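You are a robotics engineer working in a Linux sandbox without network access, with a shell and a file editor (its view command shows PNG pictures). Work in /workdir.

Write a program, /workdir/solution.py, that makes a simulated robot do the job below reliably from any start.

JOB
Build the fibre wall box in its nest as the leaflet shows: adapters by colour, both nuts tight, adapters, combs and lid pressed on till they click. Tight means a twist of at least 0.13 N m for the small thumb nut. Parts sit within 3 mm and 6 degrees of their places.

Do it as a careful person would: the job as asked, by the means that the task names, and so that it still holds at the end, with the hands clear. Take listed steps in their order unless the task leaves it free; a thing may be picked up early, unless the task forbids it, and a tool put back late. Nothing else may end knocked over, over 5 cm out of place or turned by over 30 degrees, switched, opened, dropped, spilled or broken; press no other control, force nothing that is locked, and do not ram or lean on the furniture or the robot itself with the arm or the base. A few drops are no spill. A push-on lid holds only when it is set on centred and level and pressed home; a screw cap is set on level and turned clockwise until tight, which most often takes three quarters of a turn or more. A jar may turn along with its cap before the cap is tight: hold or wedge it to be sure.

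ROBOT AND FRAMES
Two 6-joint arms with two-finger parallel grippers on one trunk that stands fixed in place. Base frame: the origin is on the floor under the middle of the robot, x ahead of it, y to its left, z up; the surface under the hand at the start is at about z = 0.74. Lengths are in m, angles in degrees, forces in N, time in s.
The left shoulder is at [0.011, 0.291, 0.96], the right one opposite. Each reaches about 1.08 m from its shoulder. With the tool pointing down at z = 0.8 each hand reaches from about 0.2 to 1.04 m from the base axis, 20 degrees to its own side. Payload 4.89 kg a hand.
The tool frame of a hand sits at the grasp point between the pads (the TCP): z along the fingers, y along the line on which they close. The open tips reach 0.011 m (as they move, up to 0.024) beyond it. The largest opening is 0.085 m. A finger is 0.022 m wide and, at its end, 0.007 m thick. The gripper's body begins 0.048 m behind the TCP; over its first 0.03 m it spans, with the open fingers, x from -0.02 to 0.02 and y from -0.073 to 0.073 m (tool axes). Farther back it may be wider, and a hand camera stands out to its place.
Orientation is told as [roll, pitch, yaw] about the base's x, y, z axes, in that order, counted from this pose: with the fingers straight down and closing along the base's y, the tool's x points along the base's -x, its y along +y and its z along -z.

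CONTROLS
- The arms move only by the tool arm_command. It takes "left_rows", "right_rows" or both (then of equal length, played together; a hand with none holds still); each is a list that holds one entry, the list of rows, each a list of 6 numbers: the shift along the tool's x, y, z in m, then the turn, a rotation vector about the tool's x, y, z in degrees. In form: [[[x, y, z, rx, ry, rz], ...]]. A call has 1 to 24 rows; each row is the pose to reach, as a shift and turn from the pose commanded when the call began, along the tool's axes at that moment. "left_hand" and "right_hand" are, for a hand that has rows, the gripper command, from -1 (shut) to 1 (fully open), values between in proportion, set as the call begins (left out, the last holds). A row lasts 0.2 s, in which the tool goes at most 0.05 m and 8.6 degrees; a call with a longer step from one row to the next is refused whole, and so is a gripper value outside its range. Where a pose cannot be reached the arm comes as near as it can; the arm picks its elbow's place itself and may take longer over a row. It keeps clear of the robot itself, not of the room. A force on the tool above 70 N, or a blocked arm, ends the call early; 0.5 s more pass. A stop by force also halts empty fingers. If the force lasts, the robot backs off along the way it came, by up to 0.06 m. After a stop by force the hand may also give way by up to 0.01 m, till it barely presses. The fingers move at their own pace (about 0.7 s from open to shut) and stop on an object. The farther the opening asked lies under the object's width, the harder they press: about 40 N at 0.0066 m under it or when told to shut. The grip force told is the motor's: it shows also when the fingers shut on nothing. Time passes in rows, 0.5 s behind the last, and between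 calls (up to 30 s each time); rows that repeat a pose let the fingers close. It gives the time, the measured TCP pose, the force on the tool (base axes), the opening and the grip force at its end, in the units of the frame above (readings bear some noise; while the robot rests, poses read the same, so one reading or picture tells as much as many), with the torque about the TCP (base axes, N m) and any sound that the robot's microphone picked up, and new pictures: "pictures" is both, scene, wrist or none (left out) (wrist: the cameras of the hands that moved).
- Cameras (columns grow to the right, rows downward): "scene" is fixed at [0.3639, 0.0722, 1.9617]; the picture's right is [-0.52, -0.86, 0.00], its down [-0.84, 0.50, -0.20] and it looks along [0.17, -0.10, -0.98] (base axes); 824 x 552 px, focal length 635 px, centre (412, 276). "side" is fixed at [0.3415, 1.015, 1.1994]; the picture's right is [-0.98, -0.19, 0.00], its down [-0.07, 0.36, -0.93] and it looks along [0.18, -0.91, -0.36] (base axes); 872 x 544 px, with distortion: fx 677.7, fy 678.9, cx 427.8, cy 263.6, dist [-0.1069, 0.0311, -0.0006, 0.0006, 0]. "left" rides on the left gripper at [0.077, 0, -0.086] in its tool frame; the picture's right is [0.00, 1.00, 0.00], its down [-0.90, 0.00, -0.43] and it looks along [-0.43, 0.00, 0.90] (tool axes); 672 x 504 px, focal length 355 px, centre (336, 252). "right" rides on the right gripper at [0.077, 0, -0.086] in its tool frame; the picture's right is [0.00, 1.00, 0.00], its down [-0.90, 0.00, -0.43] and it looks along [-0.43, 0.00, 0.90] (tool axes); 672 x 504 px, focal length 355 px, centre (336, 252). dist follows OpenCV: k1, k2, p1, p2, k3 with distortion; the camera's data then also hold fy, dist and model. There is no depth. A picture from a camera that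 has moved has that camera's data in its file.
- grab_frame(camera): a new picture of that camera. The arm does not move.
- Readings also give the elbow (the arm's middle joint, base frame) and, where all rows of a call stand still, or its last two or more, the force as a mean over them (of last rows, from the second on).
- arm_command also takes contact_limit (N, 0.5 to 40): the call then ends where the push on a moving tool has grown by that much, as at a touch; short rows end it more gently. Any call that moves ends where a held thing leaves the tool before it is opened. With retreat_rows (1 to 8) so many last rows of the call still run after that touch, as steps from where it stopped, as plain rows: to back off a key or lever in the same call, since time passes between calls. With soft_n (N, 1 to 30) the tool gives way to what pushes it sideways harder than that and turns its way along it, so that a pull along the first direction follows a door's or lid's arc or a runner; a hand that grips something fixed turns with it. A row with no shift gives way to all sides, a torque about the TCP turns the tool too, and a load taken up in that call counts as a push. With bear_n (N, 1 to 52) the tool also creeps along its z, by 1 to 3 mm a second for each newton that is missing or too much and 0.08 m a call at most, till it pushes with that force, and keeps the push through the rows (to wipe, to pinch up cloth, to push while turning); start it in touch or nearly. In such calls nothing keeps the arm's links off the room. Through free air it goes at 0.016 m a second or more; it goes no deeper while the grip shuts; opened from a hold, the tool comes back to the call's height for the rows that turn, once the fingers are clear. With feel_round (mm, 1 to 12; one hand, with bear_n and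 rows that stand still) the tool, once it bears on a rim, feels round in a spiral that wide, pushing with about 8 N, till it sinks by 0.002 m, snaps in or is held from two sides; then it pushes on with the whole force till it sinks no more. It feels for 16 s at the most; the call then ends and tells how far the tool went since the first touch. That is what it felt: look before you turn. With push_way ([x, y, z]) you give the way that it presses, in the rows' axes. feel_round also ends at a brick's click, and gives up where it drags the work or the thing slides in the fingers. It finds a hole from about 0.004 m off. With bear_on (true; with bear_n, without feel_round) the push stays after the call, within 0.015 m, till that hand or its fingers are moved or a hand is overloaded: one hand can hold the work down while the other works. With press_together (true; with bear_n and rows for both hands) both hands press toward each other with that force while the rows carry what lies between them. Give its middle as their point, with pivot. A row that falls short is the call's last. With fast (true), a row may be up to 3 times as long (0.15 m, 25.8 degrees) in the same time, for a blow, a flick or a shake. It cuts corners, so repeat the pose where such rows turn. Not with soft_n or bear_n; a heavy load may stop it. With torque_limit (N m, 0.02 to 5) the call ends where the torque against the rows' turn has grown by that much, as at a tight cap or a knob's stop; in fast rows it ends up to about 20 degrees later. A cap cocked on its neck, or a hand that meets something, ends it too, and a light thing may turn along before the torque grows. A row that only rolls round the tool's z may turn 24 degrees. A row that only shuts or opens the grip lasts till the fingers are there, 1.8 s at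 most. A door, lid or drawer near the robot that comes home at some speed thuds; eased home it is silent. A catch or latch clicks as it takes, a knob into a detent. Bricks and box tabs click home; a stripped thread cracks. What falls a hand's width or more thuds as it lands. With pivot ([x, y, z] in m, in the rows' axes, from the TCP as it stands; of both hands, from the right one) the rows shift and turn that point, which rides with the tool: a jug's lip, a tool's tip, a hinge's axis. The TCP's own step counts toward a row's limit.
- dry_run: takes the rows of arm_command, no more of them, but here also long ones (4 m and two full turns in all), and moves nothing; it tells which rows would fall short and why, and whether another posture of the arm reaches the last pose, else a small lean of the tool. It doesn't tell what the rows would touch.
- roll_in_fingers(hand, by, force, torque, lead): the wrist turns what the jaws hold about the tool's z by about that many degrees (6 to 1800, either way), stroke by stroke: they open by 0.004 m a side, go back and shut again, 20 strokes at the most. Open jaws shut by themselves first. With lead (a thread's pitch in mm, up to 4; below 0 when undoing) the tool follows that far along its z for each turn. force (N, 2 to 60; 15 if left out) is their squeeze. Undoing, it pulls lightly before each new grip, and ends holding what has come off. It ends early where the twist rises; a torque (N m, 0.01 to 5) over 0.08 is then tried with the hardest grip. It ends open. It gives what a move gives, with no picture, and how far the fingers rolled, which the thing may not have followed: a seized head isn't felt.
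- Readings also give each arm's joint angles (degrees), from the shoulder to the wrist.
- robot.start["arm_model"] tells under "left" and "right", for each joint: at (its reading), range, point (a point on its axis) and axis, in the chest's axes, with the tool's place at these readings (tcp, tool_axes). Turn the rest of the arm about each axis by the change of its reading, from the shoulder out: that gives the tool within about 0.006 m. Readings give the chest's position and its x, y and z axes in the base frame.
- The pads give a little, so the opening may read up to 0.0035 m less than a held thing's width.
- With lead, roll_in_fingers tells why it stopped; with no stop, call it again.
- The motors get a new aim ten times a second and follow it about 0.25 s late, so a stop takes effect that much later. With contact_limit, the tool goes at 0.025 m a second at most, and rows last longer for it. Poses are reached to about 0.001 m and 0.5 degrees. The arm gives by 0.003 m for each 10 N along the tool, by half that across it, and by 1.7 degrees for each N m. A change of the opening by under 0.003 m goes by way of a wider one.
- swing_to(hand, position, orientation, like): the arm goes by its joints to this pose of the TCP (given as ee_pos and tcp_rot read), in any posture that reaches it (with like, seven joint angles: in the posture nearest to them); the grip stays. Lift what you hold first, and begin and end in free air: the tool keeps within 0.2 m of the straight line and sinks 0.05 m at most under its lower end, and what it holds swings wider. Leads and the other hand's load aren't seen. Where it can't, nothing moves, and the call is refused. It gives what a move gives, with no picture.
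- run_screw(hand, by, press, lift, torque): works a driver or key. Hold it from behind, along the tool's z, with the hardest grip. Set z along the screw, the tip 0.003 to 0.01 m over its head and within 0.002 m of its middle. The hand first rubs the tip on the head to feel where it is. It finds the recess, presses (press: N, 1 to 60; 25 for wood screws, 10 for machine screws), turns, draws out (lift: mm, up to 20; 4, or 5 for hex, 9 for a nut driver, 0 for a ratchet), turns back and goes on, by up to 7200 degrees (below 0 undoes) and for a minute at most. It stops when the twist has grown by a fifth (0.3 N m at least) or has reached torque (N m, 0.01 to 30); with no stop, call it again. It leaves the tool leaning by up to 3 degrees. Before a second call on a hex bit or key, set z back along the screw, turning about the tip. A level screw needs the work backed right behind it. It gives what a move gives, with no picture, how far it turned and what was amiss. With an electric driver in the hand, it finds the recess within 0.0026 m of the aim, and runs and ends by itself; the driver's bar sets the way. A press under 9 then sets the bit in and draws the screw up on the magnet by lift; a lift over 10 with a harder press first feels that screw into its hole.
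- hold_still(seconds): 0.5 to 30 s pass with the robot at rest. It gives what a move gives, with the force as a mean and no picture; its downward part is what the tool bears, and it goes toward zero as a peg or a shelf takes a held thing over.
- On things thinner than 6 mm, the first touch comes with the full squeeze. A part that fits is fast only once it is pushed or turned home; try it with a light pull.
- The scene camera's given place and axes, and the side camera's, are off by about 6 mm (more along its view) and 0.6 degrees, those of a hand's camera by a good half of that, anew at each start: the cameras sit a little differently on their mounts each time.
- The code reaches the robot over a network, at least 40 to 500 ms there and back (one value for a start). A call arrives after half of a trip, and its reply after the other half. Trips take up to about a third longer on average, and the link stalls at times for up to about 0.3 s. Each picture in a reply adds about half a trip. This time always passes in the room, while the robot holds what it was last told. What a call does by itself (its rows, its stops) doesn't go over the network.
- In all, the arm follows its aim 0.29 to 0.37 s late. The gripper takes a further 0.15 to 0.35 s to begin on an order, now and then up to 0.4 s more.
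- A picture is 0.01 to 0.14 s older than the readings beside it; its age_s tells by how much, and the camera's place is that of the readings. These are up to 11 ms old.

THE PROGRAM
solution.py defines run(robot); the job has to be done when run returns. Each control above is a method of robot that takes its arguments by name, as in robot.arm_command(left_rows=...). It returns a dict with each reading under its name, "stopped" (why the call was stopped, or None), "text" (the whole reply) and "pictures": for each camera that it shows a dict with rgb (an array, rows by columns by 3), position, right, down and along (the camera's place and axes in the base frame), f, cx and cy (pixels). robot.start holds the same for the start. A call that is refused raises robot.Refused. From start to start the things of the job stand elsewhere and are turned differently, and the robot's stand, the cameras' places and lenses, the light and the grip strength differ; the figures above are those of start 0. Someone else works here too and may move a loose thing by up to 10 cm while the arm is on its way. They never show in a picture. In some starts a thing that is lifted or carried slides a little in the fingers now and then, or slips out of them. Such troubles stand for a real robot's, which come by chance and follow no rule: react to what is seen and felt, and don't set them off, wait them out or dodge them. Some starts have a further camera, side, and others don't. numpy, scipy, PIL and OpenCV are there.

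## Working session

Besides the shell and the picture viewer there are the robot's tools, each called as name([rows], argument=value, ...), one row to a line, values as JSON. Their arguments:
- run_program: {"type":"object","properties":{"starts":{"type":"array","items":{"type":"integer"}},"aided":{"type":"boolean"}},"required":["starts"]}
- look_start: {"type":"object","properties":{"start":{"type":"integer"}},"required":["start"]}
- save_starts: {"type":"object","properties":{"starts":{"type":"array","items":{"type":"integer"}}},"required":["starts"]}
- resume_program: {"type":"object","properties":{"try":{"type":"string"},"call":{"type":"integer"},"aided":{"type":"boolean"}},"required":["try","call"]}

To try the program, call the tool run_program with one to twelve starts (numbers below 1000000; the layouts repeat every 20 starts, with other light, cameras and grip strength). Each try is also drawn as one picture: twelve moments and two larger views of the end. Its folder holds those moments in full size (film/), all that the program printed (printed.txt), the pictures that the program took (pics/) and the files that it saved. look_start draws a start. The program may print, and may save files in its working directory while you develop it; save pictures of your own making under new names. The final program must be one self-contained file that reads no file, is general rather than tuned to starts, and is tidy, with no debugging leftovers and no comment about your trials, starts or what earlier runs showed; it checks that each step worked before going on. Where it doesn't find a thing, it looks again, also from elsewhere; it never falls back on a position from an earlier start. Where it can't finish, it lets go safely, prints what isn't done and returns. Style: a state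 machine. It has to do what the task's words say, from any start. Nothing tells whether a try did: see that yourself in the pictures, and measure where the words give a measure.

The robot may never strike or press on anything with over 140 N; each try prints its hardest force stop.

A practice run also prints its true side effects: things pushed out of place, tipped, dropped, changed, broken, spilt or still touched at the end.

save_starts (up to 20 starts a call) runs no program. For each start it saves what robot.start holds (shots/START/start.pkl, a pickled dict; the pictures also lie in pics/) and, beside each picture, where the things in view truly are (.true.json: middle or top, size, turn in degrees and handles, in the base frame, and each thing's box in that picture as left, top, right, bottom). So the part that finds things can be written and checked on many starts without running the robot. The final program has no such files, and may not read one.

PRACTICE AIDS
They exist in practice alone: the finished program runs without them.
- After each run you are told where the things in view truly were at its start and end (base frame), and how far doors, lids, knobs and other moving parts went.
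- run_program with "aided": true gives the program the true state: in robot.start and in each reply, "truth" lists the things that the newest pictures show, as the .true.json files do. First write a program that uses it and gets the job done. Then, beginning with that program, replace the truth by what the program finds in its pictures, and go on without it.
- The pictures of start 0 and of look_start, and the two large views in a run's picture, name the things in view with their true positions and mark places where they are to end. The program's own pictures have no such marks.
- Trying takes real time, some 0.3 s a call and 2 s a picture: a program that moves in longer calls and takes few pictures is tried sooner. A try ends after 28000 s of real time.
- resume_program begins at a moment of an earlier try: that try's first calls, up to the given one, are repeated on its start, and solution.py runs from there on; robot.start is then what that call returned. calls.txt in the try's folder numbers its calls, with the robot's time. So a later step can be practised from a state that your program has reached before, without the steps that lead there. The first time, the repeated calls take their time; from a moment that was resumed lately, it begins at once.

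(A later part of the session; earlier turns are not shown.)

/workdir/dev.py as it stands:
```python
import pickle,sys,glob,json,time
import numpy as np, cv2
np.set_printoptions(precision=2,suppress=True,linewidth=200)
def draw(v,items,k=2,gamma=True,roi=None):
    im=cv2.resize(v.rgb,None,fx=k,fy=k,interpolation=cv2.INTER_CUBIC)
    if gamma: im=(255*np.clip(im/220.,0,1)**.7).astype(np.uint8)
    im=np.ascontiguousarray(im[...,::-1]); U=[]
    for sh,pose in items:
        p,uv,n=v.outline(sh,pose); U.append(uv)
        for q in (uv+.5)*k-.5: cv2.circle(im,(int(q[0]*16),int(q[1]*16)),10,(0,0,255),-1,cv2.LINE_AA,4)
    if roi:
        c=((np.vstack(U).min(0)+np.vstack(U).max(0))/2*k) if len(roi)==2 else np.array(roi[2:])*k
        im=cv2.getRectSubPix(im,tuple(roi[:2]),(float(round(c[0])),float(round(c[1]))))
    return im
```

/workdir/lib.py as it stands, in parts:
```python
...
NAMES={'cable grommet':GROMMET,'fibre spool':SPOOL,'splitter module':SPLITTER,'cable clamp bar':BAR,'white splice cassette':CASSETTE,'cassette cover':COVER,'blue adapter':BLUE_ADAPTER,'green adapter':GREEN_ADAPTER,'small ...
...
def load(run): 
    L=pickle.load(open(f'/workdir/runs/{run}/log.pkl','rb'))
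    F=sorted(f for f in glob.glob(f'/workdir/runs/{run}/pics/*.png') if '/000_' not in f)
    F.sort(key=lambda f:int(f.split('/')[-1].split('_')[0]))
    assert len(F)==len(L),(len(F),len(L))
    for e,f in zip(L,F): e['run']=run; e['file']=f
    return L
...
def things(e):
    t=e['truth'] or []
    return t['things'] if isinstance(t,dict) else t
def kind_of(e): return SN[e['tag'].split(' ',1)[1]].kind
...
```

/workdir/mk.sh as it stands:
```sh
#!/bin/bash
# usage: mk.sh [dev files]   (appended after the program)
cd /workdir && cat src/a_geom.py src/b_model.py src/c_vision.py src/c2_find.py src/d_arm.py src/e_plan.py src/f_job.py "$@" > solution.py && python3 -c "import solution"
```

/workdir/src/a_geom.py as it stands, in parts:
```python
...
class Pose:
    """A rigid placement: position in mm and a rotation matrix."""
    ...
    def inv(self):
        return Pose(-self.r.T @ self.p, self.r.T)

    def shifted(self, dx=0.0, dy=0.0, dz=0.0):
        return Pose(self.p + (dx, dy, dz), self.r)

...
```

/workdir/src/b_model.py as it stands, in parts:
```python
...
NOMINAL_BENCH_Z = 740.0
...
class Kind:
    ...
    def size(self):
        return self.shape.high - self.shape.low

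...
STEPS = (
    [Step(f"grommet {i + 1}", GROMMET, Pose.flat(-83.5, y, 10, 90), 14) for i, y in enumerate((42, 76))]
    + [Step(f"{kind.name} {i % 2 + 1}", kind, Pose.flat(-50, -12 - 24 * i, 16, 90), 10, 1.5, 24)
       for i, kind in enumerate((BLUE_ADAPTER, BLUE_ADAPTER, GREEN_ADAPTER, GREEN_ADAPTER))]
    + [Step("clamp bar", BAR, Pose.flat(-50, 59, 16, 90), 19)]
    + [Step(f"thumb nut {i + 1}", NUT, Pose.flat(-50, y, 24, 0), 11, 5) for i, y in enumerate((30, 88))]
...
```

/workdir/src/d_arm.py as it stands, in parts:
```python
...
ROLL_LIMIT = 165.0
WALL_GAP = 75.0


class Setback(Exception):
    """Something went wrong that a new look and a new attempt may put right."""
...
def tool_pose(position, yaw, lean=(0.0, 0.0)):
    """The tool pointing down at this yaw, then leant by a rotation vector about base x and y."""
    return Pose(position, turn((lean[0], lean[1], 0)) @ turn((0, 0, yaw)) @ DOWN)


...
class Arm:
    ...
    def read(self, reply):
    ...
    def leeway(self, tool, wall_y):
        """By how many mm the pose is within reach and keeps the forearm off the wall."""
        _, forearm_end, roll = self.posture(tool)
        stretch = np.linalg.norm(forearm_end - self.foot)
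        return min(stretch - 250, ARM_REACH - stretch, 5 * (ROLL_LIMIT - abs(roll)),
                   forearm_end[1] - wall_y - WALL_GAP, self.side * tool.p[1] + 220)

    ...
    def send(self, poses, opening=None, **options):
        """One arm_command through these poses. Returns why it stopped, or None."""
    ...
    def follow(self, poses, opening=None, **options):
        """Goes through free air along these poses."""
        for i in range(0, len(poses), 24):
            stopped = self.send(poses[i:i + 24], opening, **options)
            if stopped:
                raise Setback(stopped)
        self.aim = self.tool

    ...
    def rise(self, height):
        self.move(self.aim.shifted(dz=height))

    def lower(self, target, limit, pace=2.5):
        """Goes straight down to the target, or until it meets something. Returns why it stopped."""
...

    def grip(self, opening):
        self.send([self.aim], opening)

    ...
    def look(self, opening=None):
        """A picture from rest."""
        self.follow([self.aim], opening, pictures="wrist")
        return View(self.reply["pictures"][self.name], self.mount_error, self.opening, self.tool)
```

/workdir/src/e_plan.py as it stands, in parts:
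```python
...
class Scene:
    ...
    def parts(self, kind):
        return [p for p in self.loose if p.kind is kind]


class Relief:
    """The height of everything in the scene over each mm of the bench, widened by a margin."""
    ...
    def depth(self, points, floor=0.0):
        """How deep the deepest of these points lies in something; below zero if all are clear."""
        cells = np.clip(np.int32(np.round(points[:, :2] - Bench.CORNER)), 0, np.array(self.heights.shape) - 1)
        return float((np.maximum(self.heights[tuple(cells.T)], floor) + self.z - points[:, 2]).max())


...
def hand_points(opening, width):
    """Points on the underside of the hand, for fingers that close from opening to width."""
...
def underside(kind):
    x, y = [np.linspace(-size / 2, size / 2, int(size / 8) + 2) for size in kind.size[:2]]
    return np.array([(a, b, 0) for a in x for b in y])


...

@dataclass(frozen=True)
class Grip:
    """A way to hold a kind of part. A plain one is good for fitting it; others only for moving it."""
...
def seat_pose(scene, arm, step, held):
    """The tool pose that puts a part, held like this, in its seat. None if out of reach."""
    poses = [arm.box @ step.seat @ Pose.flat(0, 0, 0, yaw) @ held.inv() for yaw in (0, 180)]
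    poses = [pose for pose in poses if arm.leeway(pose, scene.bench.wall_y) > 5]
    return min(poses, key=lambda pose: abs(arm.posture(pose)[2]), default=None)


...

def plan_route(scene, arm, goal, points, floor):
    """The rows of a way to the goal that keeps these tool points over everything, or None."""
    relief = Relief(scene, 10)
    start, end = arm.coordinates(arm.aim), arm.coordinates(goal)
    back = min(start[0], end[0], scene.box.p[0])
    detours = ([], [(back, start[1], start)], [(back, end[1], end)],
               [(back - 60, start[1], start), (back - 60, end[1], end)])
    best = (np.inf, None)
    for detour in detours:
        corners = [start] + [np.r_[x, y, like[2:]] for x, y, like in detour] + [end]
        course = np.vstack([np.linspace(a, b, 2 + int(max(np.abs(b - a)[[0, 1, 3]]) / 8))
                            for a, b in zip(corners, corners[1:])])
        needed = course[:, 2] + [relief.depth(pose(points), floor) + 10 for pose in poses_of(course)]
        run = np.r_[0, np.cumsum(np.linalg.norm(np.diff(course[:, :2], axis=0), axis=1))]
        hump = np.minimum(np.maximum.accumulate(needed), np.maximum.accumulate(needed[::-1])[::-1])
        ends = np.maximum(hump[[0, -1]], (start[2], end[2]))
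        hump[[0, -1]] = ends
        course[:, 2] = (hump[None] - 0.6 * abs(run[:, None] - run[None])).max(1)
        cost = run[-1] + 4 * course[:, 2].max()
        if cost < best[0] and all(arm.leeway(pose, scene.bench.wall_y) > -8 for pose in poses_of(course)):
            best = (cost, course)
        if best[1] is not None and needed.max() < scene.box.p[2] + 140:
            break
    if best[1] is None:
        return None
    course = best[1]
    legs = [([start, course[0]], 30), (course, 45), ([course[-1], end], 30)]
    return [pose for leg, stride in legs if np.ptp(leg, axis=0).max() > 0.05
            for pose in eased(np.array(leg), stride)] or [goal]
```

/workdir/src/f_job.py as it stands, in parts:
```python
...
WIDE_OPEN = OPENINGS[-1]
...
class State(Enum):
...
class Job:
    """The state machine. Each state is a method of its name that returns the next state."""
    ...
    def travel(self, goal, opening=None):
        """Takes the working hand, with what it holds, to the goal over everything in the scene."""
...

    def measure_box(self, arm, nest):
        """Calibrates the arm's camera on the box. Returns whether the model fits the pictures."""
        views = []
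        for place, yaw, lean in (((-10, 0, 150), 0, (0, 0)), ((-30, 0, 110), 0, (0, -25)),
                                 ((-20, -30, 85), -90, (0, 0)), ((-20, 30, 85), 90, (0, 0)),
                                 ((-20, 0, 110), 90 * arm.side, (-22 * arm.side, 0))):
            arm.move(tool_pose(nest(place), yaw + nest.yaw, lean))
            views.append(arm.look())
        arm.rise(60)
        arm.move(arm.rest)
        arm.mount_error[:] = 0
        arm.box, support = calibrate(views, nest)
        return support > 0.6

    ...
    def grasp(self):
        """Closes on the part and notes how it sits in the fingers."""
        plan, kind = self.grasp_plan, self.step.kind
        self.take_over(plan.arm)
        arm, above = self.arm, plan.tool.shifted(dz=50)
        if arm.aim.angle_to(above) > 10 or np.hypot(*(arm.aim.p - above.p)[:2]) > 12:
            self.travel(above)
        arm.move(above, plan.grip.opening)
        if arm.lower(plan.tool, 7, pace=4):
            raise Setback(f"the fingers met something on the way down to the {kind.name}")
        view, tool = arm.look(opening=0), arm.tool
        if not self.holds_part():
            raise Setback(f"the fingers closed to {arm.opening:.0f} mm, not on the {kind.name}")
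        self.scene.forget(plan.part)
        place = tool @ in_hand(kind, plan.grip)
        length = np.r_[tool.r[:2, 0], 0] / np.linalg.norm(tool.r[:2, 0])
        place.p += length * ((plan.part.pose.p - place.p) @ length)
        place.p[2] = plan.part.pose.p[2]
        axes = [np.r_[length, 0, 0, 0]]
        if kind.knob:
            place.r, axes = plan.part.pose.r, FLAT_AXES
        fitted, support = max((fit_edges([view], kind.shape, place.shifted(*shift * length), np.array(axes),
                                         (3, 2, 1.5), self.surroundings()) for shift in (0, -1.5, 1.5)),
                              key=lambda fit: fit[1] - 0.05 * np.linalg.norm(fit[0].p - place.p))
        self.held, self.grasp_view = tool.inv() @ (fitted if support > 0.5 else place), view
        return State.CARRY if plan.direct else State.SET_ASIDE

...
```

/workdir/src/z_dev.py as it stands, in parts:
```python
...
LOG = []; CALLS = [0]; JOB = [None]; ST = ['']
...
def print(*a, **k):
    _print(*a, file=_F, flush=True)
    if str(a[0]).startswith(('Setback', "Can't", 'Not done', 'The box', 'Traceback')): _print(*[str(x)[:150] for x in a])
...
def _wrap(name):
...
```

View /workdir/v/a.png

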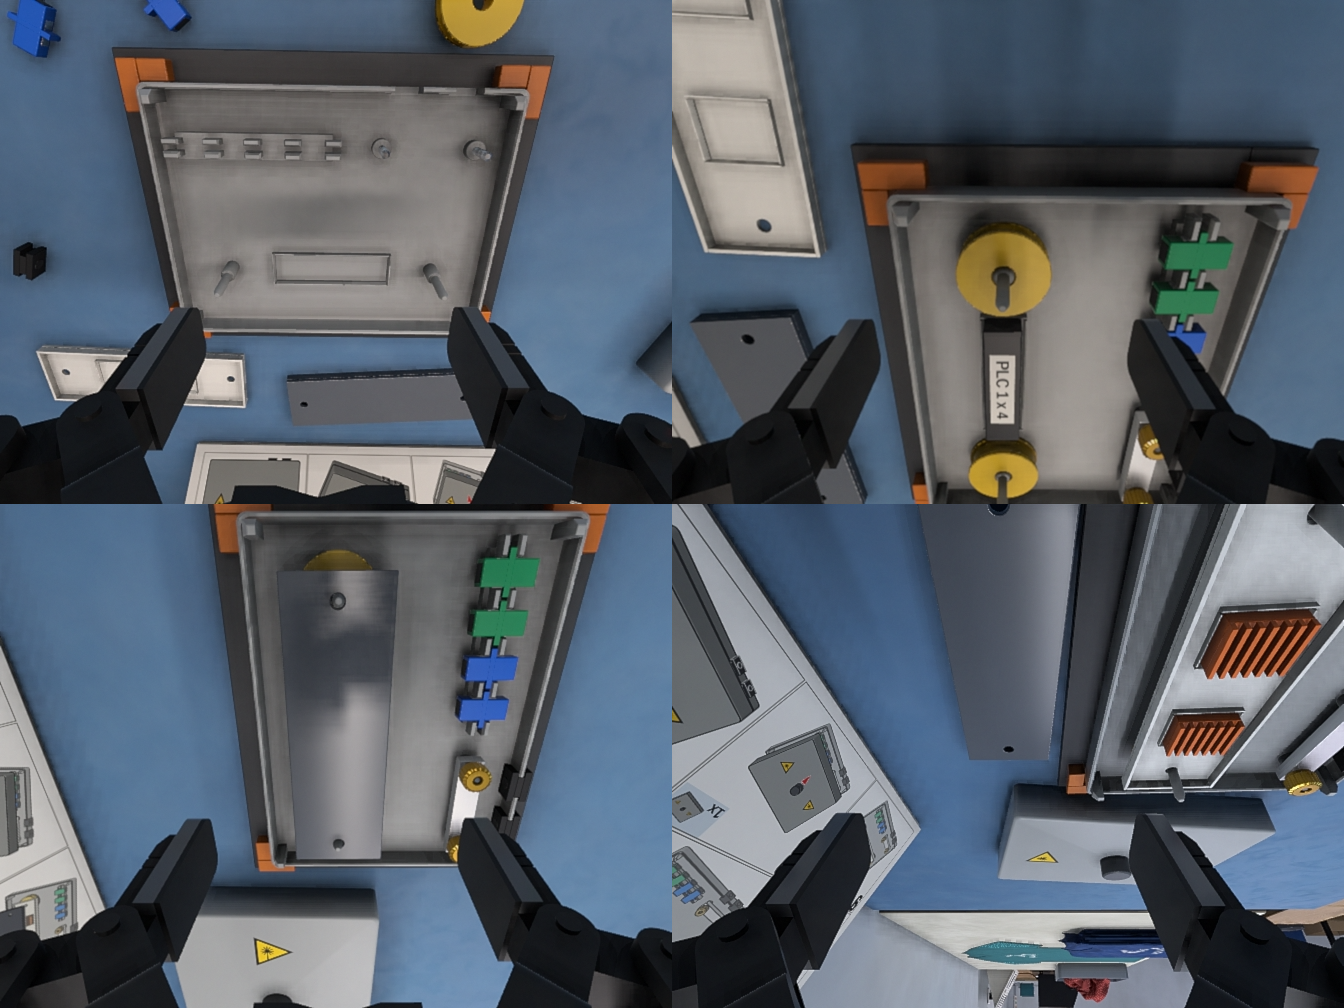

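```bash
cd /workdir
python3 - <<'E'
s=open('src/d_arm.py').read()
s=s.replace('''    def grip(self''','''    def descend(self, target):
        """Feels its way down to a target in free air, and corrects its aim just before it."""
        for height in (7, 0):
            if self.lower(target.shifted(dz=height), 7, pace=4):
                raise Setback("the hand met something on its way down")
            self.aim = self.tool

    def grip(self''')
s=s.replace('''                   forearm_end[1] - wall_y - WALL_GAP, self.side * tool.p[1] + 220)''','''                   forearm_end[1] - wall_y - WALL_GAP, forearm_end[2] - NOMINAL_BENCH_Z - BENCH_GAP,
                   self.side * tool.p[1] + 220)''')
s=s.replace('WALL_GAP = 75.0\n','WALL_GAP = 75.0\nBENCH_GAP = 120.0\n')
open('src/d_arm.py','w').write(s)
s=open('src/f_job.py').read()
s=s.replace('''        if arm.lower(plan.tool, 7, pace=4):
            raise Setback(f"the fingers met something on the way down to the {kind.name}")
''','''        arm.descend(plan.tool)
''')
s=s.replace('''    def measure_box(''','''    def look_along(self, start, end):
        """Pictures of the ground between two points, from both sides."""
        views = []
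        for share, side in ((0.75, 1), (0.75, -1), (0.25, -1), (0.25, 1)):
            spot = np.r_[(start + share * (end - start))[:2], self.scene.box.p[2]]
            pose = plan_vantage(self.scene, self.arm, spot, side * (45 + 60 * share) + 10 * self.searches)
            if pose:
                self.travel(pose, WIDE_OPEN)
                views.append(self.arm.look())
        return views

    def measure_box(''')
open('src/f_job.py','w').write(s)
s=open('src/e_plan.py').read()
s=s.replace('''def plan_route(''','''def plan_vantage(scene, arm, spot, yaw):
    """A tool pose that points at the spot from as nearly above it as the arm can, or None."""
    relief = Relief(scene, 10)
    homeward = (arm.rest.p - spot) * (1, 1, 0) + (-150, 50, 0)
    homeward /= np.linalg.norm(homeward)
    for lean in range(0, 41, 8):
        for back in (0, 40, 80):
            pose = tool_pose(spot + back * homeward, yaw, lean * np.cross((0, 0, 1), homeward)[:2])
            pose.p -= VANTAGE_DISTANCE * pose.r[:, 2]
            if arm.leeway(pose, scene.bench.wall_y) > 10 and relief.depth(pose(hand_points(85, 85)), 70) < -10:
                return pose
    return None


def plan_route(''')
s=s.replace('''@dataclass(frozen=True)
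class Grip:''','''VANTAGE_DISTANCE = 140.0


@dataclass(frozen=True)
class Grip:''')
open('src/e_plan.py','w').write(s)
E
cat > ex/drop.py <<'E'


# dev: build up to step k, then drop several parts on the way and photograph them
_carry = Job.carry
DROPS = [0]
def _setup(job):
    rng = np.random.default_rng(int(abs(job.arms[0].tool.p[0]*10 + job.arms[1].tool.p[1]*1000)))
    job.rng = rng
    job.k = int(rng.choice([1, 3, 5, 6, 8, 9, 11, 12, 14, 15]))
    keep = STEPS[:job.k + 1]; kinds = {keep[-1].kind}
    for i in rng.permutation(np.arange(job.k + 1, len(STEPS))):
        if STEPS[i].kind not in kinds and len(kinds) < 4: kinds.add(STEPS[i].kind); keep.append(STEPS[i])
    keep[job.k + 1:] = sorted(keep[job.k + 1:], key=lambda s: s.kind.size[0])
    STEPS[:] = keep
    print('drops', [s.name for s in keep[job.k:]])
def carry(self):
    if len(self.scene.fitted) < self.k: return _carry(self)
    arm, step = self.arm, self.step
    seat = seat_pose(self.scene, arm, step, self.held)
    width = round(arm.opening); start = arm.tool.p
    rows = plan_route(self.scene, arm, seat.shifted(dz=step.entry + 10), np.vstack([hand_points(width, width), self.held(underside(step.kind))]), 14)
    rows = rows[-24:] if len(rows) <= 24 else (arm.follow(rows[:-24]) or rows[-24:])
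    over = [i for i, r in enumerate(rows) if (abs(arm.box.inv()(r.p)[:2]) < (125, 150)).all()]
    i = max(1, int(self.rng.choice(over[:max(1, len(over) - 3)])) - 2)
    arm.send(rows[:i]); arm.send(rows[i:i + 6], opening=width + 12)
    self.held = None; end = arm.tool.p
    arm.grip(arm.opening); arm.rise(40)
    ST[0] = 'stray'; n = len(LOG)
    self.look_along(start if np.linalg.norm(start - end) < 300 else end + (start - end) * 300 / np.linalg.norm(start - end), end)
    for e in LOG[n:]: e['trail'] = (start, end); e['wall'] = self.scene.bench.wall_y; e['fit'] = [s.name for s in self.scene.fitted]
    STEPS.remove(step)
    return State.APPROACH if self.to_do else State.LEAVE
Job.carry = carry
_wrap('carry')
_init = Job.__init__
def init(self, robot): _init(self, robot); _setup(self)
Job.__init__ = init
Job.missing = lambda self: [] if not self.to_do or self.scene.parts(self.step.kind) else [self.step.kind]
E
./mk.sh src/z_dev.py ex/drop.py
```

```text
(no output)
```

run_program(starts=[45,47,49,50,51,52,53,54,55,56], aided=true)

```text
start 45: the program ran to its end; ended at 645 s after 288 calls; force stops 0; side effects: none; picture: runs/014_start45/film.png
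truly, at the start (base frame, m): cable grommet middle [0.737, -0.174, 0.747], turned -38.0 degrees; cable grommet middle [0.966, -0.444, 0.747], turned -43.0 degrees; fibre spool middle [0.779, -0.42, 0.747], turned 138.0 degrees; fibre spool middle [0.938, -0.083, 0.747], turned -164.0 degrees; splitter module middle [0.676, -0.425, 0.746], turned -62.0 degrees; cable clamp bar middle [0.675, 0.39, 0.744], turned 112.0 degrees; white splice cassette middle [0.936, -0.303, 0.744], turned 49.0 degrees; cassette cover middle [0.96, 0.049, 0.744], turned -66.0 degrees; blue adapter middle [0.807, -0.187, 0.745], turned -145.0 degrees; blue adapter middle [0.748, -0.298, 0.745], turned -83.0 degrees; green adapter middle [0.63, -0.29, 0.745], turned -175.0 degrees; green adapter middle [0.866, -0.163, 0.745], turned -58.0 degrees; small thumb nut middle [0.507, 0.215, 0.746], turned 134.0 degrees; small thumb nut middle [0.658, 0.249, 0.746], turned 121.0 degrees; splice comb middle [0.651, -0.236, 0.745], turned -151.0 degrees; splice comb middle [0.618, -0.36, 0.745], turned 3.0 degrees
truly, at the end (base frame, m): cable grommet middle [0.713, 0.038, 0.757], turned 90.0 degrees; cable grommet middle [0.713, 0.072, 0.757], turned 90.0 degrees; fibre spool middle [0.779, -0.42, 0.747], turned 138.0 degrees; fibre spool middle [0.938, -0.083, 0.747], turned -164.0 degrees; splitter module middle [0.805, -0.04, 0.756], turned 86.0 degrees; cable clamp bar middle [0.747, 0.055, 0.76], turned 90.0 degrees; white splice cassette middle [0.936, -0.303, 0.744], turned 49.0 degrees; cassette cover middle [0.78, 0.18, 0.748], turned -35.0 degrees; blue adapter middle [0.747, -0.017, 0.761], turned -90.0 degrees; blue adapter middle [0.747, -0.041, 0.761], turned -91.0 degrees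; green adapter middle [0.747, -0.065, 0.761], turned -90.0 degrees; green adapter middle [0.747, -0.089, 0.761], turned -90.0 degrees; small thumb nut middle [0.747, 0.025, 0.77], turned -153.0 degrees; small thumb nut middle [0.685, 0.197, 0.746], turned 124.0 degrees; splice comb middle [0.681, -0.193, 0.745], turned -141.0 degrees; splice comb middle [0.618, -0.36, 0.745], turned 3.0 degrees
The box is built.

start 47: the program ran to its end; ended at 376 s after 171 calls; force stops 0; side effects: none; picture: runs/014_start47/film.png
truly, at the start (base frame, m): cable grommet middle [0.563, 0.006, 0.747], turned -107.0 degrees; cable grommet middle [0.641, -0.256, 0.747], turned -101.0 degrees; fibre spool middle [0.608, -0.145, 0.747], turned -133.0 degrees; fibre spool middle [0.817, -0.454, 0.747], turned 163.0 degrees; splitter module middle [0.713, -0.361, 0.746], turned -6.0 degrees; cable clamp bar middle [0.798, 0.153, 0.744], turned -141.0 degrees; white splice cassette middle [0.978, -0.328, 0.744], turned -9.0 degrees; cassette cover middle [0.895, -0.138, 0.744], turned -80.0 degrees; blue adapter middle [0.771, -0.175, 0.745], turned 155.0 degrees; blue adapter middle [0.729, -0.311, 0.745], turned -103.0 degrees; green adapter middle [0.678, -0.457, 0.745], turned -80.0 degrees; green adapter middle [0.704, -0.145, 0.745], turned -89.0 degrees; small thumb nut middle [0.676, 0.196, 0.746], turned 34.0 degrees; small thumb nut middle [0.612, 0.277, 0.746], turned 37.0 degrees; splice comb middle [0.533, -0.179, 0.745], turned 154.0 degrees; splice comb middle [0.564, -0.251, 0.745], turned -31.0 degrees
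truly, at the end (base frame, m): cable grommet middle [0.664, 0.037, 0.757], turned 90.0 degrees; cable grommet middle [0.609, -0.115, 0.748], turned -166.0 degrees; fibre spool middle [0.608, -0.145, 0.747], turned -132.0 degrees; fibre spool middle [0.817, -0.454, 0.747], turned 163.0 degrees; splitter module middle [0.713, -0.361, 0.746], turned -6.0 degrees; cable clamp bar middle [0.798, 0.153, 0.744], turned -141.0 degrees; white splice cassette middle [0.796, -0.134, 0.768], turned 32.0 degrees; cassette cover middle [0.895, -0.138, 0.744], turned -80.0 degrees; blue adapter middle [0.771, -0.175, 0.745], turned 155.0 degrees; blue adapter middle [0.729, -0.311, 0.745], turned -103.0 degrees; green adapter middle [0.678, -0.457, 0.745], turned -80.0 degrees; green adapter middle [0.704, -0.145, 0.745], turned -89.0 degrees; small thumb nut middle [0.676, 0.196, 0.746], turned 34.0 degrees; small thumb nut middle [0.612, 0.277, 0.746], turned 37.0 degrees; splice comb middle [0.565, -0.159, 0.745], turned 147.0 degrees; splice comb middle [0.564, -0.251, 0.745], turned -31.0 degrees
The box is built.

start 49: the program ran to its end; ended at 490 s after 220 calls; force stops 0; side effects: none; picture: runs/014_start49/film.png
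truly, at the start (base frame, m): cable grommet middle [0.602, -0.268, 0.747], turned -31.0 degrees; cable grommet middle [0.593, -0.045, 0.747], turned -137.0 degrees; fibre spool middle [0.931, -0.23, 0.747], turned 54.0 degrees; fibre spool middle [0.857, -0.262, 0.747], turned -168.0 degrees; splitter module middle [0.804, -0.52, 0.746], turned 41.0 degrees; cable clamp bar middle [0.616, -0.11, 0.744], turned 155.0 degrees; white splice cassette middle [0.833, -0.373, 0.744], turned 179.0 degrees; cassette cover middle [0.936, -0.091, 0.744], turned 85.0 degrees; blue adapter middle [0.81, -0.206, 0.745], turned -104.0 degrees; blue adapter middle [0.695, -0.266, 0.745], turned -76.0 degrees; green adapter middle [0.801, -0.437, 0.745], turned -112.0 degrees; green adapter middle [0.802, -0.148, 0.745], turned -149.0 degrees; small thumb nut middle [0.541, 0.149, 0.746], turned 85.0 degrees; small thumb nut middle [0.613, 0.402, 0.746], turned -63.0 degrees; splice comb middle [0.52, -0.271, 0.745], turned 66.0 degrees; splice comb middle [0.587, -0.313, 0.745], turned 129.0 degrees
truly, at the end (base frame, m): cable grommet middle [0.714, 0.07, 0.757], turned 90.0 degrees; cable grommet middle [0.713, 0.036, 0.757], turned 90.0 degrees; fibre spool middle [0.931, -0.23, 0.747], turned 54.0 degrees; fibre spool middle [0.857, -0.262, 0.747], turned -168.0 degrees; splitter module middle [0.804, -0.52, 0.746], turned 41.0 degrees; cable clamp bar middle [0.666, 0.055, 0.748], turned -91.0 degrees; white splice cassette middle [0.833, -0.373, 0.744], turned 179.0 degrees; cassette cover middle [0.936, -0.091, 0.744], turned 85.0 degrees; blue adapter middle [0.747, -0.017, 0.761], turned -90.0 degrees; blue adapter middle [0.747, -0.041, 0.761], turned -90.0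 degrees; green adapter middle [0.747, -0.065, 0.761], turned -90.0 degrees; green adapter middle [0.747, -0.089, 0.761], turned -90.0 degrees; small thumb nut middle [0.541, 0.149, 0.746], turned 85.0 degrees; small thumb nut middle [0.613, 0.402, 0.746], turned -63.0 degrees; splice comb middle [0.52, -0.271, 0.745], turned 66.0 degrees; splice comb middle [0.587, -0.313, 0.745], turned 129.0 degrees
Setback in CARRY: the part has slid in the fingers
Setback in CARRY: stopped in row 8 (right hand): the held thing left the tool; the commanded pose is now the measured one
Setback in APPROACH: the clamp bar is not where it was
Can't go on: no clamp bar is to be found
Not done: clamp bar, thumb nut 1, thumb nut 2, splitter, spool 1, spool 2, cassette, comb 1, lid, cassette cover

start 50: the program ran to its end; ended at 771 s after 340 calls; force stops 0; side effects: none; picture: runs/014_start50/film.png
truly, at the start (base frame, m): cable grommet middle [0.902, -0.368, 0.747], turned -139.0 degrees; cable grommet middle [0.601, -0.077, 0.747], turned 82.0 degrees; fibre spool middle [0.737, -0.408, 0.747], turned 93.0 degrees; fibre spool middle [0.793, -0.155, 0.747], turned -38.0 degrees; splitter module middle [0.545, -0.322, 0.746], turned -16.0 degrees; cable clamp bar middle [0.571, 0.217, 0.744], turned 85.0 degrees; white splice cassette middle [0.906, -0.243, 0.744], turned -90.0 degrees; cassette cover middle [0.906, 0.064, 0.744], turned -91.0 degrees; blue adapter middle [0.724, -0.097, 0.745], turned 101.0 degrees; blue adapter middle [0.646, -0.258, 0.745], turned 110.0 degrees; green adapter middle [0.771, -0.327, 0.745], turned -117.0 degrees; green adapter middle [0.703, -0.163, 0.745], turned -35.0 degrees; small thumb nut middle [0.533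, 0.3, 0.746], turned 96.0 degrees; small thumb nut middle [0.519, 0.357, 0.746], turned 112.0 degrees; splice comb middle [0.567, -0.153, 0.745], turned 86.0 degrees; splice comb middle [0.623, -0.194, 0.745], turned -7.0 degrees
truly, at the end (base frame, m): cable grommet middle [0.662, 0.121, 0.757], turned -90.0 degrees; cable grommet middle [0.663, 0.087, 0.757], turned 90.0 degrees; fibre spool middle [0.737, -0.408, 0.747], turned 93.0 degrees; fibre spool middle [0.787, 0.01, 0.761], turned 13.0 degrees; splitter module middle [0.731, -0.099, 0.746], turned 0.0 degrees; cable clamp bar middle [0.696, 0.104, 0.76], turned 90.0 degrees; white splice cassette middle [0.906, -0.243, 0.744], turned -90.0 degrees; cassette cover middle [0.769, -0.072, 0.772], turned 44.0 degrees; blue adapter middle [0.697, 0.009, 0.761], turned 90.0 degrees; blue adapter middle [0.697, 0.033, 0.761], turned 90.0 degrees; green adapter middle [0.697, -0.015, 0.761], turned -90.0 degrees; green adapter middle [0.697, -0.039, 0.761], turned 90.0 degrees; small thumb nut middle [0.697, 0.075, 0.77], turned 83.0 degrees; small thumb nut middle [0.696, 0.133, 0.77], turned 96.0 degrees; splice comb middle [0.604, -0.091, 0.745], turned 68.0 degrees; splice comb middle [0.623, -0.194, 0.745], turned -7.0 degrees
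Setback in APPROACH: the grommet is not where it was
The box is built.

start 51: the program ran to its end; ended at 425 s after 172 calls; force stops 0; side effects: none; picture: runs/014_start51/film.png
truly, at the start (base frame, m): cable grommet middle [0.826, -0.249, 0.747], turned 112.0 degrees; cable grommet middle [0.944, -0.303, 0.747], turned -139.0 degrees; fibre spool middle [0.65, -0.206, 0.747], turned -89.0 degrees; fibre spool middle [0.552, -0.436, 0.747], turned 40.0 degrees; splitter module middle [0.802, -0.341, 0.746], turned 109.0 degrees; cable clamp bar middle [0.492, 0.272, 0.744], turned 119.0 degrees; white splice cassette middle [0.932, -0.395, 0.744], turned 17.0 degrees; cassette cover middle [0.884, -0.188, 0.744], turned -91.0 degrees; blue adapter middle [0.758, -0.226, 0.745], turned -62.0 degrees; blue adapter middle [0.729, -0.331, 0.745], turned -128.0 degrees; green adapter middle [0.592, -0.353, 0.745], turned -117.0 degrees; green adapter middle [0.642, -0.295, 0.745], turned -81.0 degrees; small thumb nut middle [0.507, 0.155, 0.746], turned 166.0 degrees; small thumb nut middle [0.714, 0.397, 0.746], turned 139.0 degrees; splice comb middle [0.535, -0.291, 0.745], turned 23.0 degrees; splice comb middle [0.631, -0.429, 0.745], turned -168.0 degrees
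truly, at the end (base frame, m): cable grommet middle [0.664, 0.021, 0.757], turned 90.0 degrees; cable grommet middle [0.664, -0.013, 0.757], turned -90.0 degrees; fibre spool middle [0.65, -0.206, 0.747], turned -89.0 degrees; fibre spool middle [0.552, -0.436, 0.747], turned 40.0 degrees; splitter module middle [0.802, -0.341, 0.746], turned 109.0 degrees; cable clamp bar middle [0.492, 0.272, 0.744], turned 119.0 degrees; white splice cassette middle [0.932, -0.395, 0.744], turned 17.0 degrees; cassette cover middle [0.747, -0.196, 0.762], turned -86.0 degrees; blue adapter middle [0.756, -0.22, 0.745], turned -46.0 degrees; blue adapter middle [0.697, -0.067, 0.761], turned -89.0 degrees; green adapter middle [0.592, -0.353, 0.745], turned -117.0 degrees; green adapter middle [0.642, -0.295, 0.745], turned -81.0 degrees; small thumb nut middle [0.587, 0.101, 0.746], turned 124.0 degrees; small thumb nut middle [0.714, 0.397, 0.746], turned 139.0 degrees; splice comb middle [0.535, -0.291, 0.745], turned 23.0 degrees; splice comb middle [0.742, -0.195, 0.745], turned -90.0 degrees
Setback in APPROACH: the cassette cover is not where it was
The box is built.

start 52: the program ran to its end; ended at 1026 s after 421 calls; force stops 0; side effects: none; picture: runs/014_start52/film.png
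truly, at the start (base frame, m): cable grommet middle [0.512, 0.042, 0.747], turned -85.0 degrees; cable grommet middle [0.787, -0.226, 0.747], turned 126.0 degrees; fibre spool middle [0.715, -0.162, 0.747], turned 53.0 degrees; fibre spool middle [0.647, -0.426, 0.747], turned 130.0 degrees; splitter module middle [0.511, -0.153, 0.746], turned -24.0 degrees; cable clamp bar middle [0.389, 0.305, 0.744], turned -35.0 degrees; white splice cassette middle [0.871, -0.321, 0.744], turned 162.0 degrees; cassette cover middle [0.803, 0.051, 0.744], turned -99.0 degrees; blue adapter middle [0.623, -0.121, 0.745], turned -110.0 degrees; blue adapter middle [0.574, -0.293, 0.745], turned -176.0 degrees; green adapter middle [0.73, -0.264, 0.745], turned 1.0 degrees; green adapter middle [0.725, -0.097, 0.745], turned -3.0 degrees; small thumb nut middle [0.612, 0.396, 0.746], turned 162.0 degrees; small thumb nut middle [0.496, 0.386, 0.746], turned -163.0 degrees; splice comb middle [0.523, -0.227, 0.745], turned 165.0 degrees; splice comb middle [0.448, -0.373, 0.745], turned 2.0 degrees
truly, at the end (base frame, m): cable grommet middle [0.563, 0.087, 0.757], turned -90.0 degrees; cable grommet middle [0.564, 0.121, 0.757], turned -90.0 degrees; fibre spool middle [0.683, 0.117, 0.757], turned 53.0 degrees; fibre spool middle [0.683, -0.027, 0.757], turned -47.0 degrees; splitter module middle [0.683, 0.045, 0.756], turned -90.0 degrees; cable clamp bar middle [0.597, 0.104, 0.76], turned -90.0 degrees; white splice cassette middle [0.683, 0.045, 0.769], turned -90.0 degrees; cassette cover middle [0.745, 0.044, 0.769], turned 171.0 degrees; blue adapter middle [0.597, 0.033, 0.761], turned -91.0 degrees; blue adapter middle [0.597, 0.009, 0.761], turned -90.0 degrees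; green adapter middle [0.597, -0.015, 0.761], turned 90.0 degrees; green adapter middle [0.597, -0.039, 0.761], turned 90.0 degrees; small thumb nut middle [0.597, 0.075, 0.77], turned 148.0 degrees; small thumb nut middle [0.597, 0.133, 0.77], turned 180.0 degrees; splice comb middle [0.683, 0.073, 0.774], turned 90.0 degrees; splice comb middle [0.631, -0.092, 0.75], turned 34.0 degrees
The box is built.

start 53: the program ran to its end; ended at 341 s after 142 calls; force stops 0; side effects: none; picture: runs/014_start53/film.png
truly, at the start (base frame, m): cable grommet middle [0.651, -0.29, 0.747], turned 168.0 degrees; cable grommet middle [0.616, -0.321, 0.747], turned 179.0 degrees; fibre spool middle [0.996, -0.275, 0.747], turned -117.0 degrees; fibre spool middle [0.661, -0.14, 0.747], turned 8.0 degrees; splitter module middle [0.767, -0.41, 0.746], turned -156.0 degrees; cable clamp bar middle [0.536, 0.107, 0.744], turned 119.0 degrees; white splice cassette middle [0.869, -0.344, 0.744], turned 92.0 degrees; cassette cover middle [0.899, 0.039, 0.744], turned 95.0 degrees; blue adapter middle [0.819, -0.171, 0.745], turned 150.0 degrees; blue adapter middle [0.769, -0.235, 0.745], turned -106.0 degrees; green adapter middle [0.782, -0.323, 0.745], turned -29.0 degrees; green adapter middle [0.696, -0.197, 0.745], turned -102.0 degrees; small thumb nut middle [0.658, 0.211, 0.746], turned 44.0 degrees; small thumb nut middle [0.647, 0.29, 0.746], turned 172.0 degrees; splice comb middle [0.605, -0.251, 0.745], turned 173.0 degrees; splice comb middle [0.545, -0.251, 0.745], turned 154.0 degrees
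truly, at the end (base frame, m): cable grommet middle [0.658, -0.128, 0.761], turned -149.0 degrees; cable grommet middle [0.664, 0.088, 0.757], turned -90.0 degrees; fibre spool middle [0.996, -0.275, 0.747], turned -117.0 degrees; fibre spool middle [0.66, -0.109, 0.747], turned 19.0 degrees; splitter module middle [0.773, -0.107, 0.746], turned 164.0 degrees; cable clamp bar middle [0.536, 0.107, 0.744], turned 119.0 degrees; white splice cassette middle [0.869, -0.344, 0.744], turned 92.0 degrees; cassette cover middle [0.899, 0.039, 0.744], turned 95.0 degrees; blue adapter middle [0.819, -0.171, 0.745], turned 150.0 degrees; blue adapter middle [0.769, -0.235, 0.745], turned -106.0 degrees; green adapter middle [0.782, -0.323, 0.745], turned -29.0 degrees; green adapter middle [0.697, -0.179, 0.745], turned -96.0 degrees; small thumb nut middle [0.662, 0.2, 0.746], turned 38.0 degrees; small thumb nut middle [0.647, 0.29, 0.746], turned 172.0 degrees; splice comb middle [0.605, -0.251, 0.745], turned 173.0 degrees; splice comb middle [0.545, -0.251, 0.745], turned 154.0 degrees
The box is built.

start 54: the program ran to its end; ended at 478 s after 210 calls; force stops 0; side effects: none; picture: runs/014_start54/film.png
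truly, at the start (base frame, m): cable grommet middle [0.67, -0.263, 0.747], turned -104.0 degrees; cable grommet middle [0.804, -0.4, 0.747], turned -77.0 degrees; fibre spool middle [0.559, -0.116, 0.747], turned 75.0 degrees; fibre spool middle [0.831, -0.333, 0.747], turned -9.0 degrees; splitter module middle [0.54, -0.268, 0.746], turned -6.0 degrees; cable clamp bar middle [0.612, 0.071, 0.744], turned 64.0 degrees; white splice cassette middle [0.975, -0.283, 0.744], turned -35.0 degrees; cassette cover middle [0.912, -0.005, 0.744], turned 81.0 degrees; blue adapter middle [0.694, -0.142, 0.745], turned 155.0 degrees; blue adapter middle [0.76, -0.259, 0.745], turned -128.0 degrees; green adapter middle [0.839, -0.278, 0.745], turned -97.0 degrees; green adapter middle [0.843, -0.179, 0.745], turned -81.0 degrees; small thumb nut middle [0.543, 0.17, 0.746], turned 2.0 degrees; small thumb nut middle [0.542, 0.3, 0.746], turned -55.0 degrees; splice comb middle [0.552, -0.216, 0.745], turned -93.0 degrees; splice comb middle [0.691, -0.435, 0.745], turned -157.0 degrees
truly, at the end (base frame, m): cable grommet middle [0.664, 0.086, 0.757], turned -90.0 degrees; cable grommet middle [0.663, 0.121, 0.757], turned 90.0 degrees; fibre spool middle [0.559, -0.116, 0.747], turned 75.0 degrees; fibre spool middle [0.803, -0.156, 0.747], turned 38.0 degrees; splitter module middle [0.629, -0.099, 0.752], turned 13.0 degrees; cable clamp bar middle [0.612, 0.072, 0.744], turned 65.0 degrees; white splice cassette middle [0.975, -0.283, 0.744], turned -35.0 degrees; cassette cover middle [0.912, -0.005, 0.744], turned 81.0 degrees; blue adapter middle [0.697, 0.009, 0.761], turned -90.0 degrees; blue adapter middle [0.697, 0.033, 0.761], turned -91.0 degrees;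 green adapter middle [0.697, -0.015, 0.761], turned -89.0 degrees; green adapter middle [0.697, -0.039, 0.761], turned -91.0 degrees; small thumb nut middle [0.543, 0.17, 0.746], turned 2.0 degrees; small thumb nut middle [0.542, 0.3, 0.746], turned -55.0 degrees; splice comb middle [0.681, -0.097, 0.745], turned -92.0 degrees; splice comb middle [0.691, -0.435, 0.745], turned -157.0 degrees
Setback in SET_ASIDE: stopped in row 8 (right hand): the held thing left the tool; the commanded pose is now the measured one
The box is built.

start 55: the program ran to its end; ended at 1006 s after 458 calls; force stops 0; side effects: none; picture: runs/014_start55/film.png
truly, at the start (base frame, m): cable grommet middle [0.565, -0.085, 0.747], turned -103.0 degrees; cable grommet middle [0.564, -0.023, 0.747], turned -73.0 degrees; fibre spool middle [0.471, -0.021, 0.747], turned 153.0 degrees; fibre spool middle [0.728, -0.166, 0.747], turned -81.0 degrees; splitter module middle [0.485, -0.283, 0.746], turned 21.0 degrees; cable clamp bar middle [0.685, 0.21, 0.744], turned 134.0 degrees; white splice cassette middle [0.842, -0.348, 0.744], turned 121.0 degrees; cassette cover middle [0.853, 0.119, 0.744], turned -77.0 degrees; blue adapter middle [0.728, -0.11, 0.745], turned -66.0 degrees; blue adapter middle [0.715, -0.25, 0.745], turned -114.0 degrees; green adapter middle [0.648, -0.361, 0.745], turned -147.0 degrees; green adapter middle [0.652, -0.185, 0.745], turned 50.0 degrees; small thumb nut middle [0.518, 0.274, 0.746], turned -113.0 degrees; small thumb nut middle [0.551, 0.335, 0.746], turned 104.0 degrees; splice comb middle [0.586, -0.168, 0.745], turned 113.0 degrees; splice comb middle [0.598, -0.276, 0.745], turned 125.0 degrees
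truly, at the end (base frame, m): cable grommet middle [0.613, 0.122, 0.757], turned -89.0 degrees; cable grommet middle [0.613, 0.088, 0.757], turned -90.0 degrees; fibre spool middle [0.733, 0.118, 0.757], turned 153.0 degrees; fibre spool middle [0.733, -0.026, 0.757], turned -81.0 degrees; splitter module middle [0.733, 0.046, 0.756], turned 90.0 degrees; cable clamp bar middle [0.647, 0.104, 0.76], turned 89.0 degrees; white splice cassette middle [0.733, 0.046, 0.77], turned 90.0 degrees; cassette cover middle [0.807, 0.088, 0.767], turned -158.0 degrees; blue adapter middle [0.647, 0.034, 0.761], turned -90.0 degrees; blue adapter middle [0.647, 0.01, 0.761], turned -90.0 degrees; green adapter middle [0.647, -0.038, 0.761], turned -91.0 degrees; green adapter middle [0.647, -0.014, 0.761], turned 90.0 degrees; small thumb nut middle [0.647, 0.076, 0.77], turned -126.0 degrees; small thumb nut middle [0.646, 0.134, 0.77], turned 87.0 degrees; splice comb middle [0.733, 0.074, 0.774], turned 90.0 degrees; splice comb middle [0.652, -0.157, 0.745], turned 110.0 degrees
Setback in GRASP: the hand met something on its way down
Setback in GRASP: the hand met something on its way down
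Setback in GRASP: the hand met something on its way down
Setback in GRASP: the hand met something on its way down
Setback in GRASP: the hand met something on its way down
Setback in GRASP: the hand met something on its way down
Setback in GRASP: the hand met something on its way down
Setback in GRASP: the hand met something on its way down
Setback in GRASP: the hand met something on its way down
Setback in GRASP: the hand met something on its way down
Setback in GRASP: the hand met something on its way down
Setback in GRASP: the hand met something on its way down
The box is built.

start 56: the program ran to its end; ended at 626 s after 262 calls; force stops 2, the hardest at 93 N; side effects: none; picture: runs/014_start56/film.png
truly, at the start (base frame, m): cable grommet middle [0.783, -0.176, 0.747], turned -21.0 degrees; cable grommet middle [0.55, 0.069, 0.747], turned 71.0 degrees; fibre spool middle [0.619, 0.123, 0.747], turned 81.0 degrees; fibre spool middle [0.923, -0.351, 0.747], turned -108.0 degrees; splitter module middle [0.834, -0.271, 0.746], turned -51.0 degrees; cable clamp bar middle [0.566, 0.414, 0.744], turned 14.0 degrees; white splice cassette middle [0.897, -0.115, 0.744], turned -92.0 degrees; cassette cover middle [0.919, 0.094, 0.744], turned -86.0 degrees; blue adapter middle [0.621, -0.049, 0.745], turned -54.0 degrees; blue adapter middle [0.635, -0.123, 0.745], turned -119.0 degrees; green adapter middle [0.75, -0.314, 0.745], turned -41.0 degrees; green adapter middle [0.698, -0.218, 0.745], turned -68.0 degrees; small thumb nut middle [0.588, 0.323, 0.746], turned -167.0 degrees; small thumb nut middle [0.624, 0.37, 0.746], turned -88.0 degrees; splice comb middle [0.572, -0.157, 0.745], turned 89.0 degrees; splice comb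 middle [0.49, -0.213, 0.745], turned -173.0 degrees
truly, at the end (base frame, m): cable grommet middle [0.664, 0.121, 0.757], turned 91.0 degrees; cable grommet middle [0.665, 0.087, 0.757], turned -89.0 degrees; fibre spool middle [0.619, 0.123, 0.747], turned 81.0 degrees; fibre spool middle [0.923, -0.351, 0.747], turned -108.0 degrees; splitter module middle [0.834, -0.271, 0.746], turned -51.0 degrees; cable clamp bar middle [0.635, 0.18, 0.744], turned 30.0 degrees; white splice cassette middle [0.897, -0.115, 0.744], turned -92.0 degrees; cassette cover middle [0.851, 0.204, 0.744], turned 162.0 degrees; blue adapter middle [0.699, 0.009, 0.763], turned 90.0 degrees; blue adapter middle [0.698, 0.033, 0.763], turned -89.0 degrees; green adapter middle [0.699, -0.039, 0.763], turned 91.0 degrees; green adapter middle [0.699, -0.015, 0.763], turned -90.0 degrees; small thumb nut middle [0.588, 0.323, 0.746], turned -167.0 degrees; small thumb nut middle [0.624, 0.37, 0.746], turned -88.0 degrees; splice comb middle [0.681, -0.018, 0.77], turned -89.0 degrees; splice comb middle [0.49, -0.213, 0.745], turned -173.0 degrees
Setback in APPROACH: the cassette cover is not where it was
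Setback in CARRY: row 1 steps farther than a row can; nothing moved
Setback in APPROACH: what looked like the cassette cover does not fit its shape
Setback in APPROACH: the cassette cover is not where it was
The box is built.
```

```bash
cd /workdir; grep -h drops runs/014_start5[56]/dev.txt; grep -B6 -m2 "met something" runs/014_start55/dev.txt | cut -c1-150 | tail -8; grep -n -B4 -A1 -E "above 70|force" runs/014_start56/dev.txt | cut -c1-210 | head -24
```

```text
drops ['comb 2', 'lid', 'cassette cover']
drops ['clamp bar', 'comb 1', 'lid', 'cassette cover']
--
   #362 t818 l n5 p[854.7 119.5 846. ] d[-0.   0.8 -0.1] a0.3 F[ 0.6  0.2 -0.2] T-0.02 w85.2 g0 85.2  
   #363 t819 l n1 p[854.8 119.5 846. ] d[0.1 0.  0. ] a0.0 F[ 0.2  0.2 -0.2] T0.03 w85.2 g0   
  plan left [854.7 118.7 739.7] 102.2 0.7 True [0.0, 0.0, 0.0, 0.0, 0.0, 55.8, 69.8, 1.0]
GRASP cassette cover
   #364 t822 l n3 p[854.9 118.4 810.4] d[ 0.2 -0.3 -0.6] a0.5 F[ 0.6  1.  -0.7] T-0.01 w69.3 g0 69.8  
   #365 t825 l n13 p[855.  118.4 771.8] d[ 0.3 -0.3  3.8] a1.2 F[1.9 0.4 6.2] T0.00 w69.3 g0   stopped in row 13 (left hand): the force on the tool ch
Setback in GRASP: the hand met something on its way down
127-   #88 t215 r n1 p[610.6 -56.8 766.3] d[0.  0.  0.1] a0.0 F[-0.1 -0.2  0.1] T0.02 w12.9 g28 0  
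128-  held [-13.4   0.   26.1] 0.0 -90.0
129-SET_ASIDE blue adapter 2
130-   #89 t218 r n6 p[575.  -63.9 791.3] d[-0.9 -0.7  0. ] a0.2 F[0.4 0.3 0. ] T-0.01 w12.9 g29   
131:   #90 t221 r n13 p[575.9 -63.  766.5] d[-0.   0.2  6.2] a0.2 F[0.1 0.5 0.6] T-0.01 w12.9 g29   stopped in row 11 (right hand): the force on the tool changed by as much as was asked; the
132-   #91 t223 r n1 p[575.9 -63.  766.5] d[-0.   0.2  0. ] a0.2 F[-0.2 -0.1 -0. ] T-0.03 w21.7 g0 21.9  
--
289-   #197 t479 l n1 p[919.8  93.8 762.9] d[0.  0.1 0.2] a0.1 F[-0.1  0.1  0. ] T0.01 w56.4 g29 0  
290-  held [-2.8  0.  22.5] 8.0 -0.0
291-SET_ASIDE cassette cover
292-   #198 t484 l n17 p[836.  247.5 790.1] d[9.4 2.4 2.2] a1.9 F[24.3  1.4  1.1] T0.86 w58.3 g28   
293:   #199 t485 l n14 p[835.5 248.8 791. ] d[ 8.9  3.7 34.1] a1.9 F[ 2.1  1.1 -0.8] T0.09 w58.6 g28   stopped in row 1 (left hand): the force on the tool changed by as much as was asked; the c
294-   #200 t487 l n1 p[834.9 248.1 790.7] d[ 8.3  3.  -0.3] a1.9 F[ 1.3  0.5 -0.7] T0.00 w67.4 g0 67.6  
--
310-   #210 t505 l n5 p[842.5 250.9 761.5] d[-0.   0.6  0. ] a0.6 F[ 0.2  0.  -0.1] T0.00 w69.3 g0   
311-   #211 t508 l n1 p[842.5 250.8 761.6] d[ 0.  -0.1  0.1] a0.1 F[-0.   0.2  0.3] T0.02 w55.9 g28 0  
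312-  held [ 0.1 -0.  21.4] 0.0 -0.0
313-CARRY cassette cover
314:   #212 t511 l n11 p[831.  181.7 827.1] d[18.5 33.8  7.1] a5.4 F[ 2.9  4.  -1.4] T-0.01 w55.9 g28   stopped in row 11 (left hand): the force on the tool passed its limit at 84 N (the reading
315-Setback in CARRY: row 1 steps farther than a row can; nothing moved
316-RECOVER cassette cover
317-SET_ASIDE cassette cover
318-   #213 t515 l n9 p[826.2 244.6 791. ] d[-0.1 -0.5  4.4] a0.9 F[-0.6 -1.2  8. ] T-0.08 w55.9 g29   
319:   #214 t516 l n14 p[826.2 245.7 791.3] d[-0.1  0.6 35.7] a0.4 F[ 0.9 -0.1  2.3] T0.02 w55.9 g29   stopped in row 3 (left hand): the force on the tool changed by as much as was asked; the c
```

```bash
cd /workdir; cat > t15.py <<'E'
from lib import *
import os,itertools
np.set_printoptions(precision=0,suppress=True,linewidth=200)
def cases(pat):
    for d in sorted(glob.glob('runs/'+pat+'*')):
        run=os.path.basename(d); L=load(run)
        for tag,g in itertools.groupby([e for e in L if e['tag'].startswith('stray')],key=lambda e:e['tag']):
            g=list(g); k=kind_of(g[0]); known=[p[0] for n,p in g[0]['loose'] if n==k.name]+[(Pose(*g[0]['box'])@SN[n].seat).p for n in g[0]['fit'] if SN[n].kind is k]
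            ts=[t for e in g for t in things(e) if NAMES.get(t['name']) is k and not any(np.linalg.norm(np.array(t['centre'][:2])*1000-q[:2])<5 for q in known)]
            yield run,k,g,(ts[0] if ts else None)
if __name__=='__main__':
    for run,k,g,t in cases('014'):
        print(run[-2:],k.name,len(g),t and (np.array(t['centre'])*1000-g[0]['box'][0],t['tilt']))
E
python3 t15.py | tr '\n' ';' | sed 's/array//g'
```

```text
45 thumb nut 4 (([-112.,  201.,    6.]), 0);45 comb 4 (([-116., -189.,    5.]), 0);45 splitter 4 (([  8., -36.,  16.]), 0);45 cassette cover 4 (([-17., 184.,   8.]), 3);47 grommet 4 (([-138., -110.,    8.]), 103);47 comb 4 (([-182., -154.,    5.]), 0);47 lid 4 None;47 cassette 4 (([  49., -129.,   28.]), 13);50 splitter 4 (([ -32., -100.,   29.]), 19);50 comb 4 (([-143., -136.,    5.]), 0);50 spool 4 (([ 40., -35.,  21.]), 0);50 cassette cover 4 (([  22., -117.,   32.]), 20);51 blue adapter 4 (([   9., -166.,    5.]), 0);51 thumb nut 4 (([-160.,  156.,    6.]), 0);51 comb 4 (([   1., -150.,   12.]), 158);51 cassette cover 4 (([   0., -141.,   22.]), 12);52 comb 4 (([ -16., -137.,   10.]), 13);52 lid 4 None;52 cassette cover 4 (([99., -1., 29.]), 17);53 grommet 4 (([ -89., -173.,   21.]), 0);53 thumb nut 4 (([-85., 155.,   6.]), 0);53 green adapter 4 (([ -50., -224.,    5.]), 0);53 splitter 4 (([  26., -152.,    6.]), 0);54 clamp bar 4 (([-135.,   27.,    4.]), 0);54 comb 4 (([ -72., -141.,    8.]), 15);54 spool 4 (([  56., -201.,    7.]), 0);54 splitter 4 (([-118., -144.,   12.]), 8);55 comb 4 (([ -44., -202.,    4.]), 0);55 lid 4 None;55 cassette cover 4 (([108.,  41.,  26.]), 14);56 clamp bar 4 (([-103.,  171.,    4.]), 0);56 comb 4 (([-67., -63.,  29.]), 151);56 lid 4 None;56 cassette cover 4 (([104., 159.,   4.]), 0);
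```

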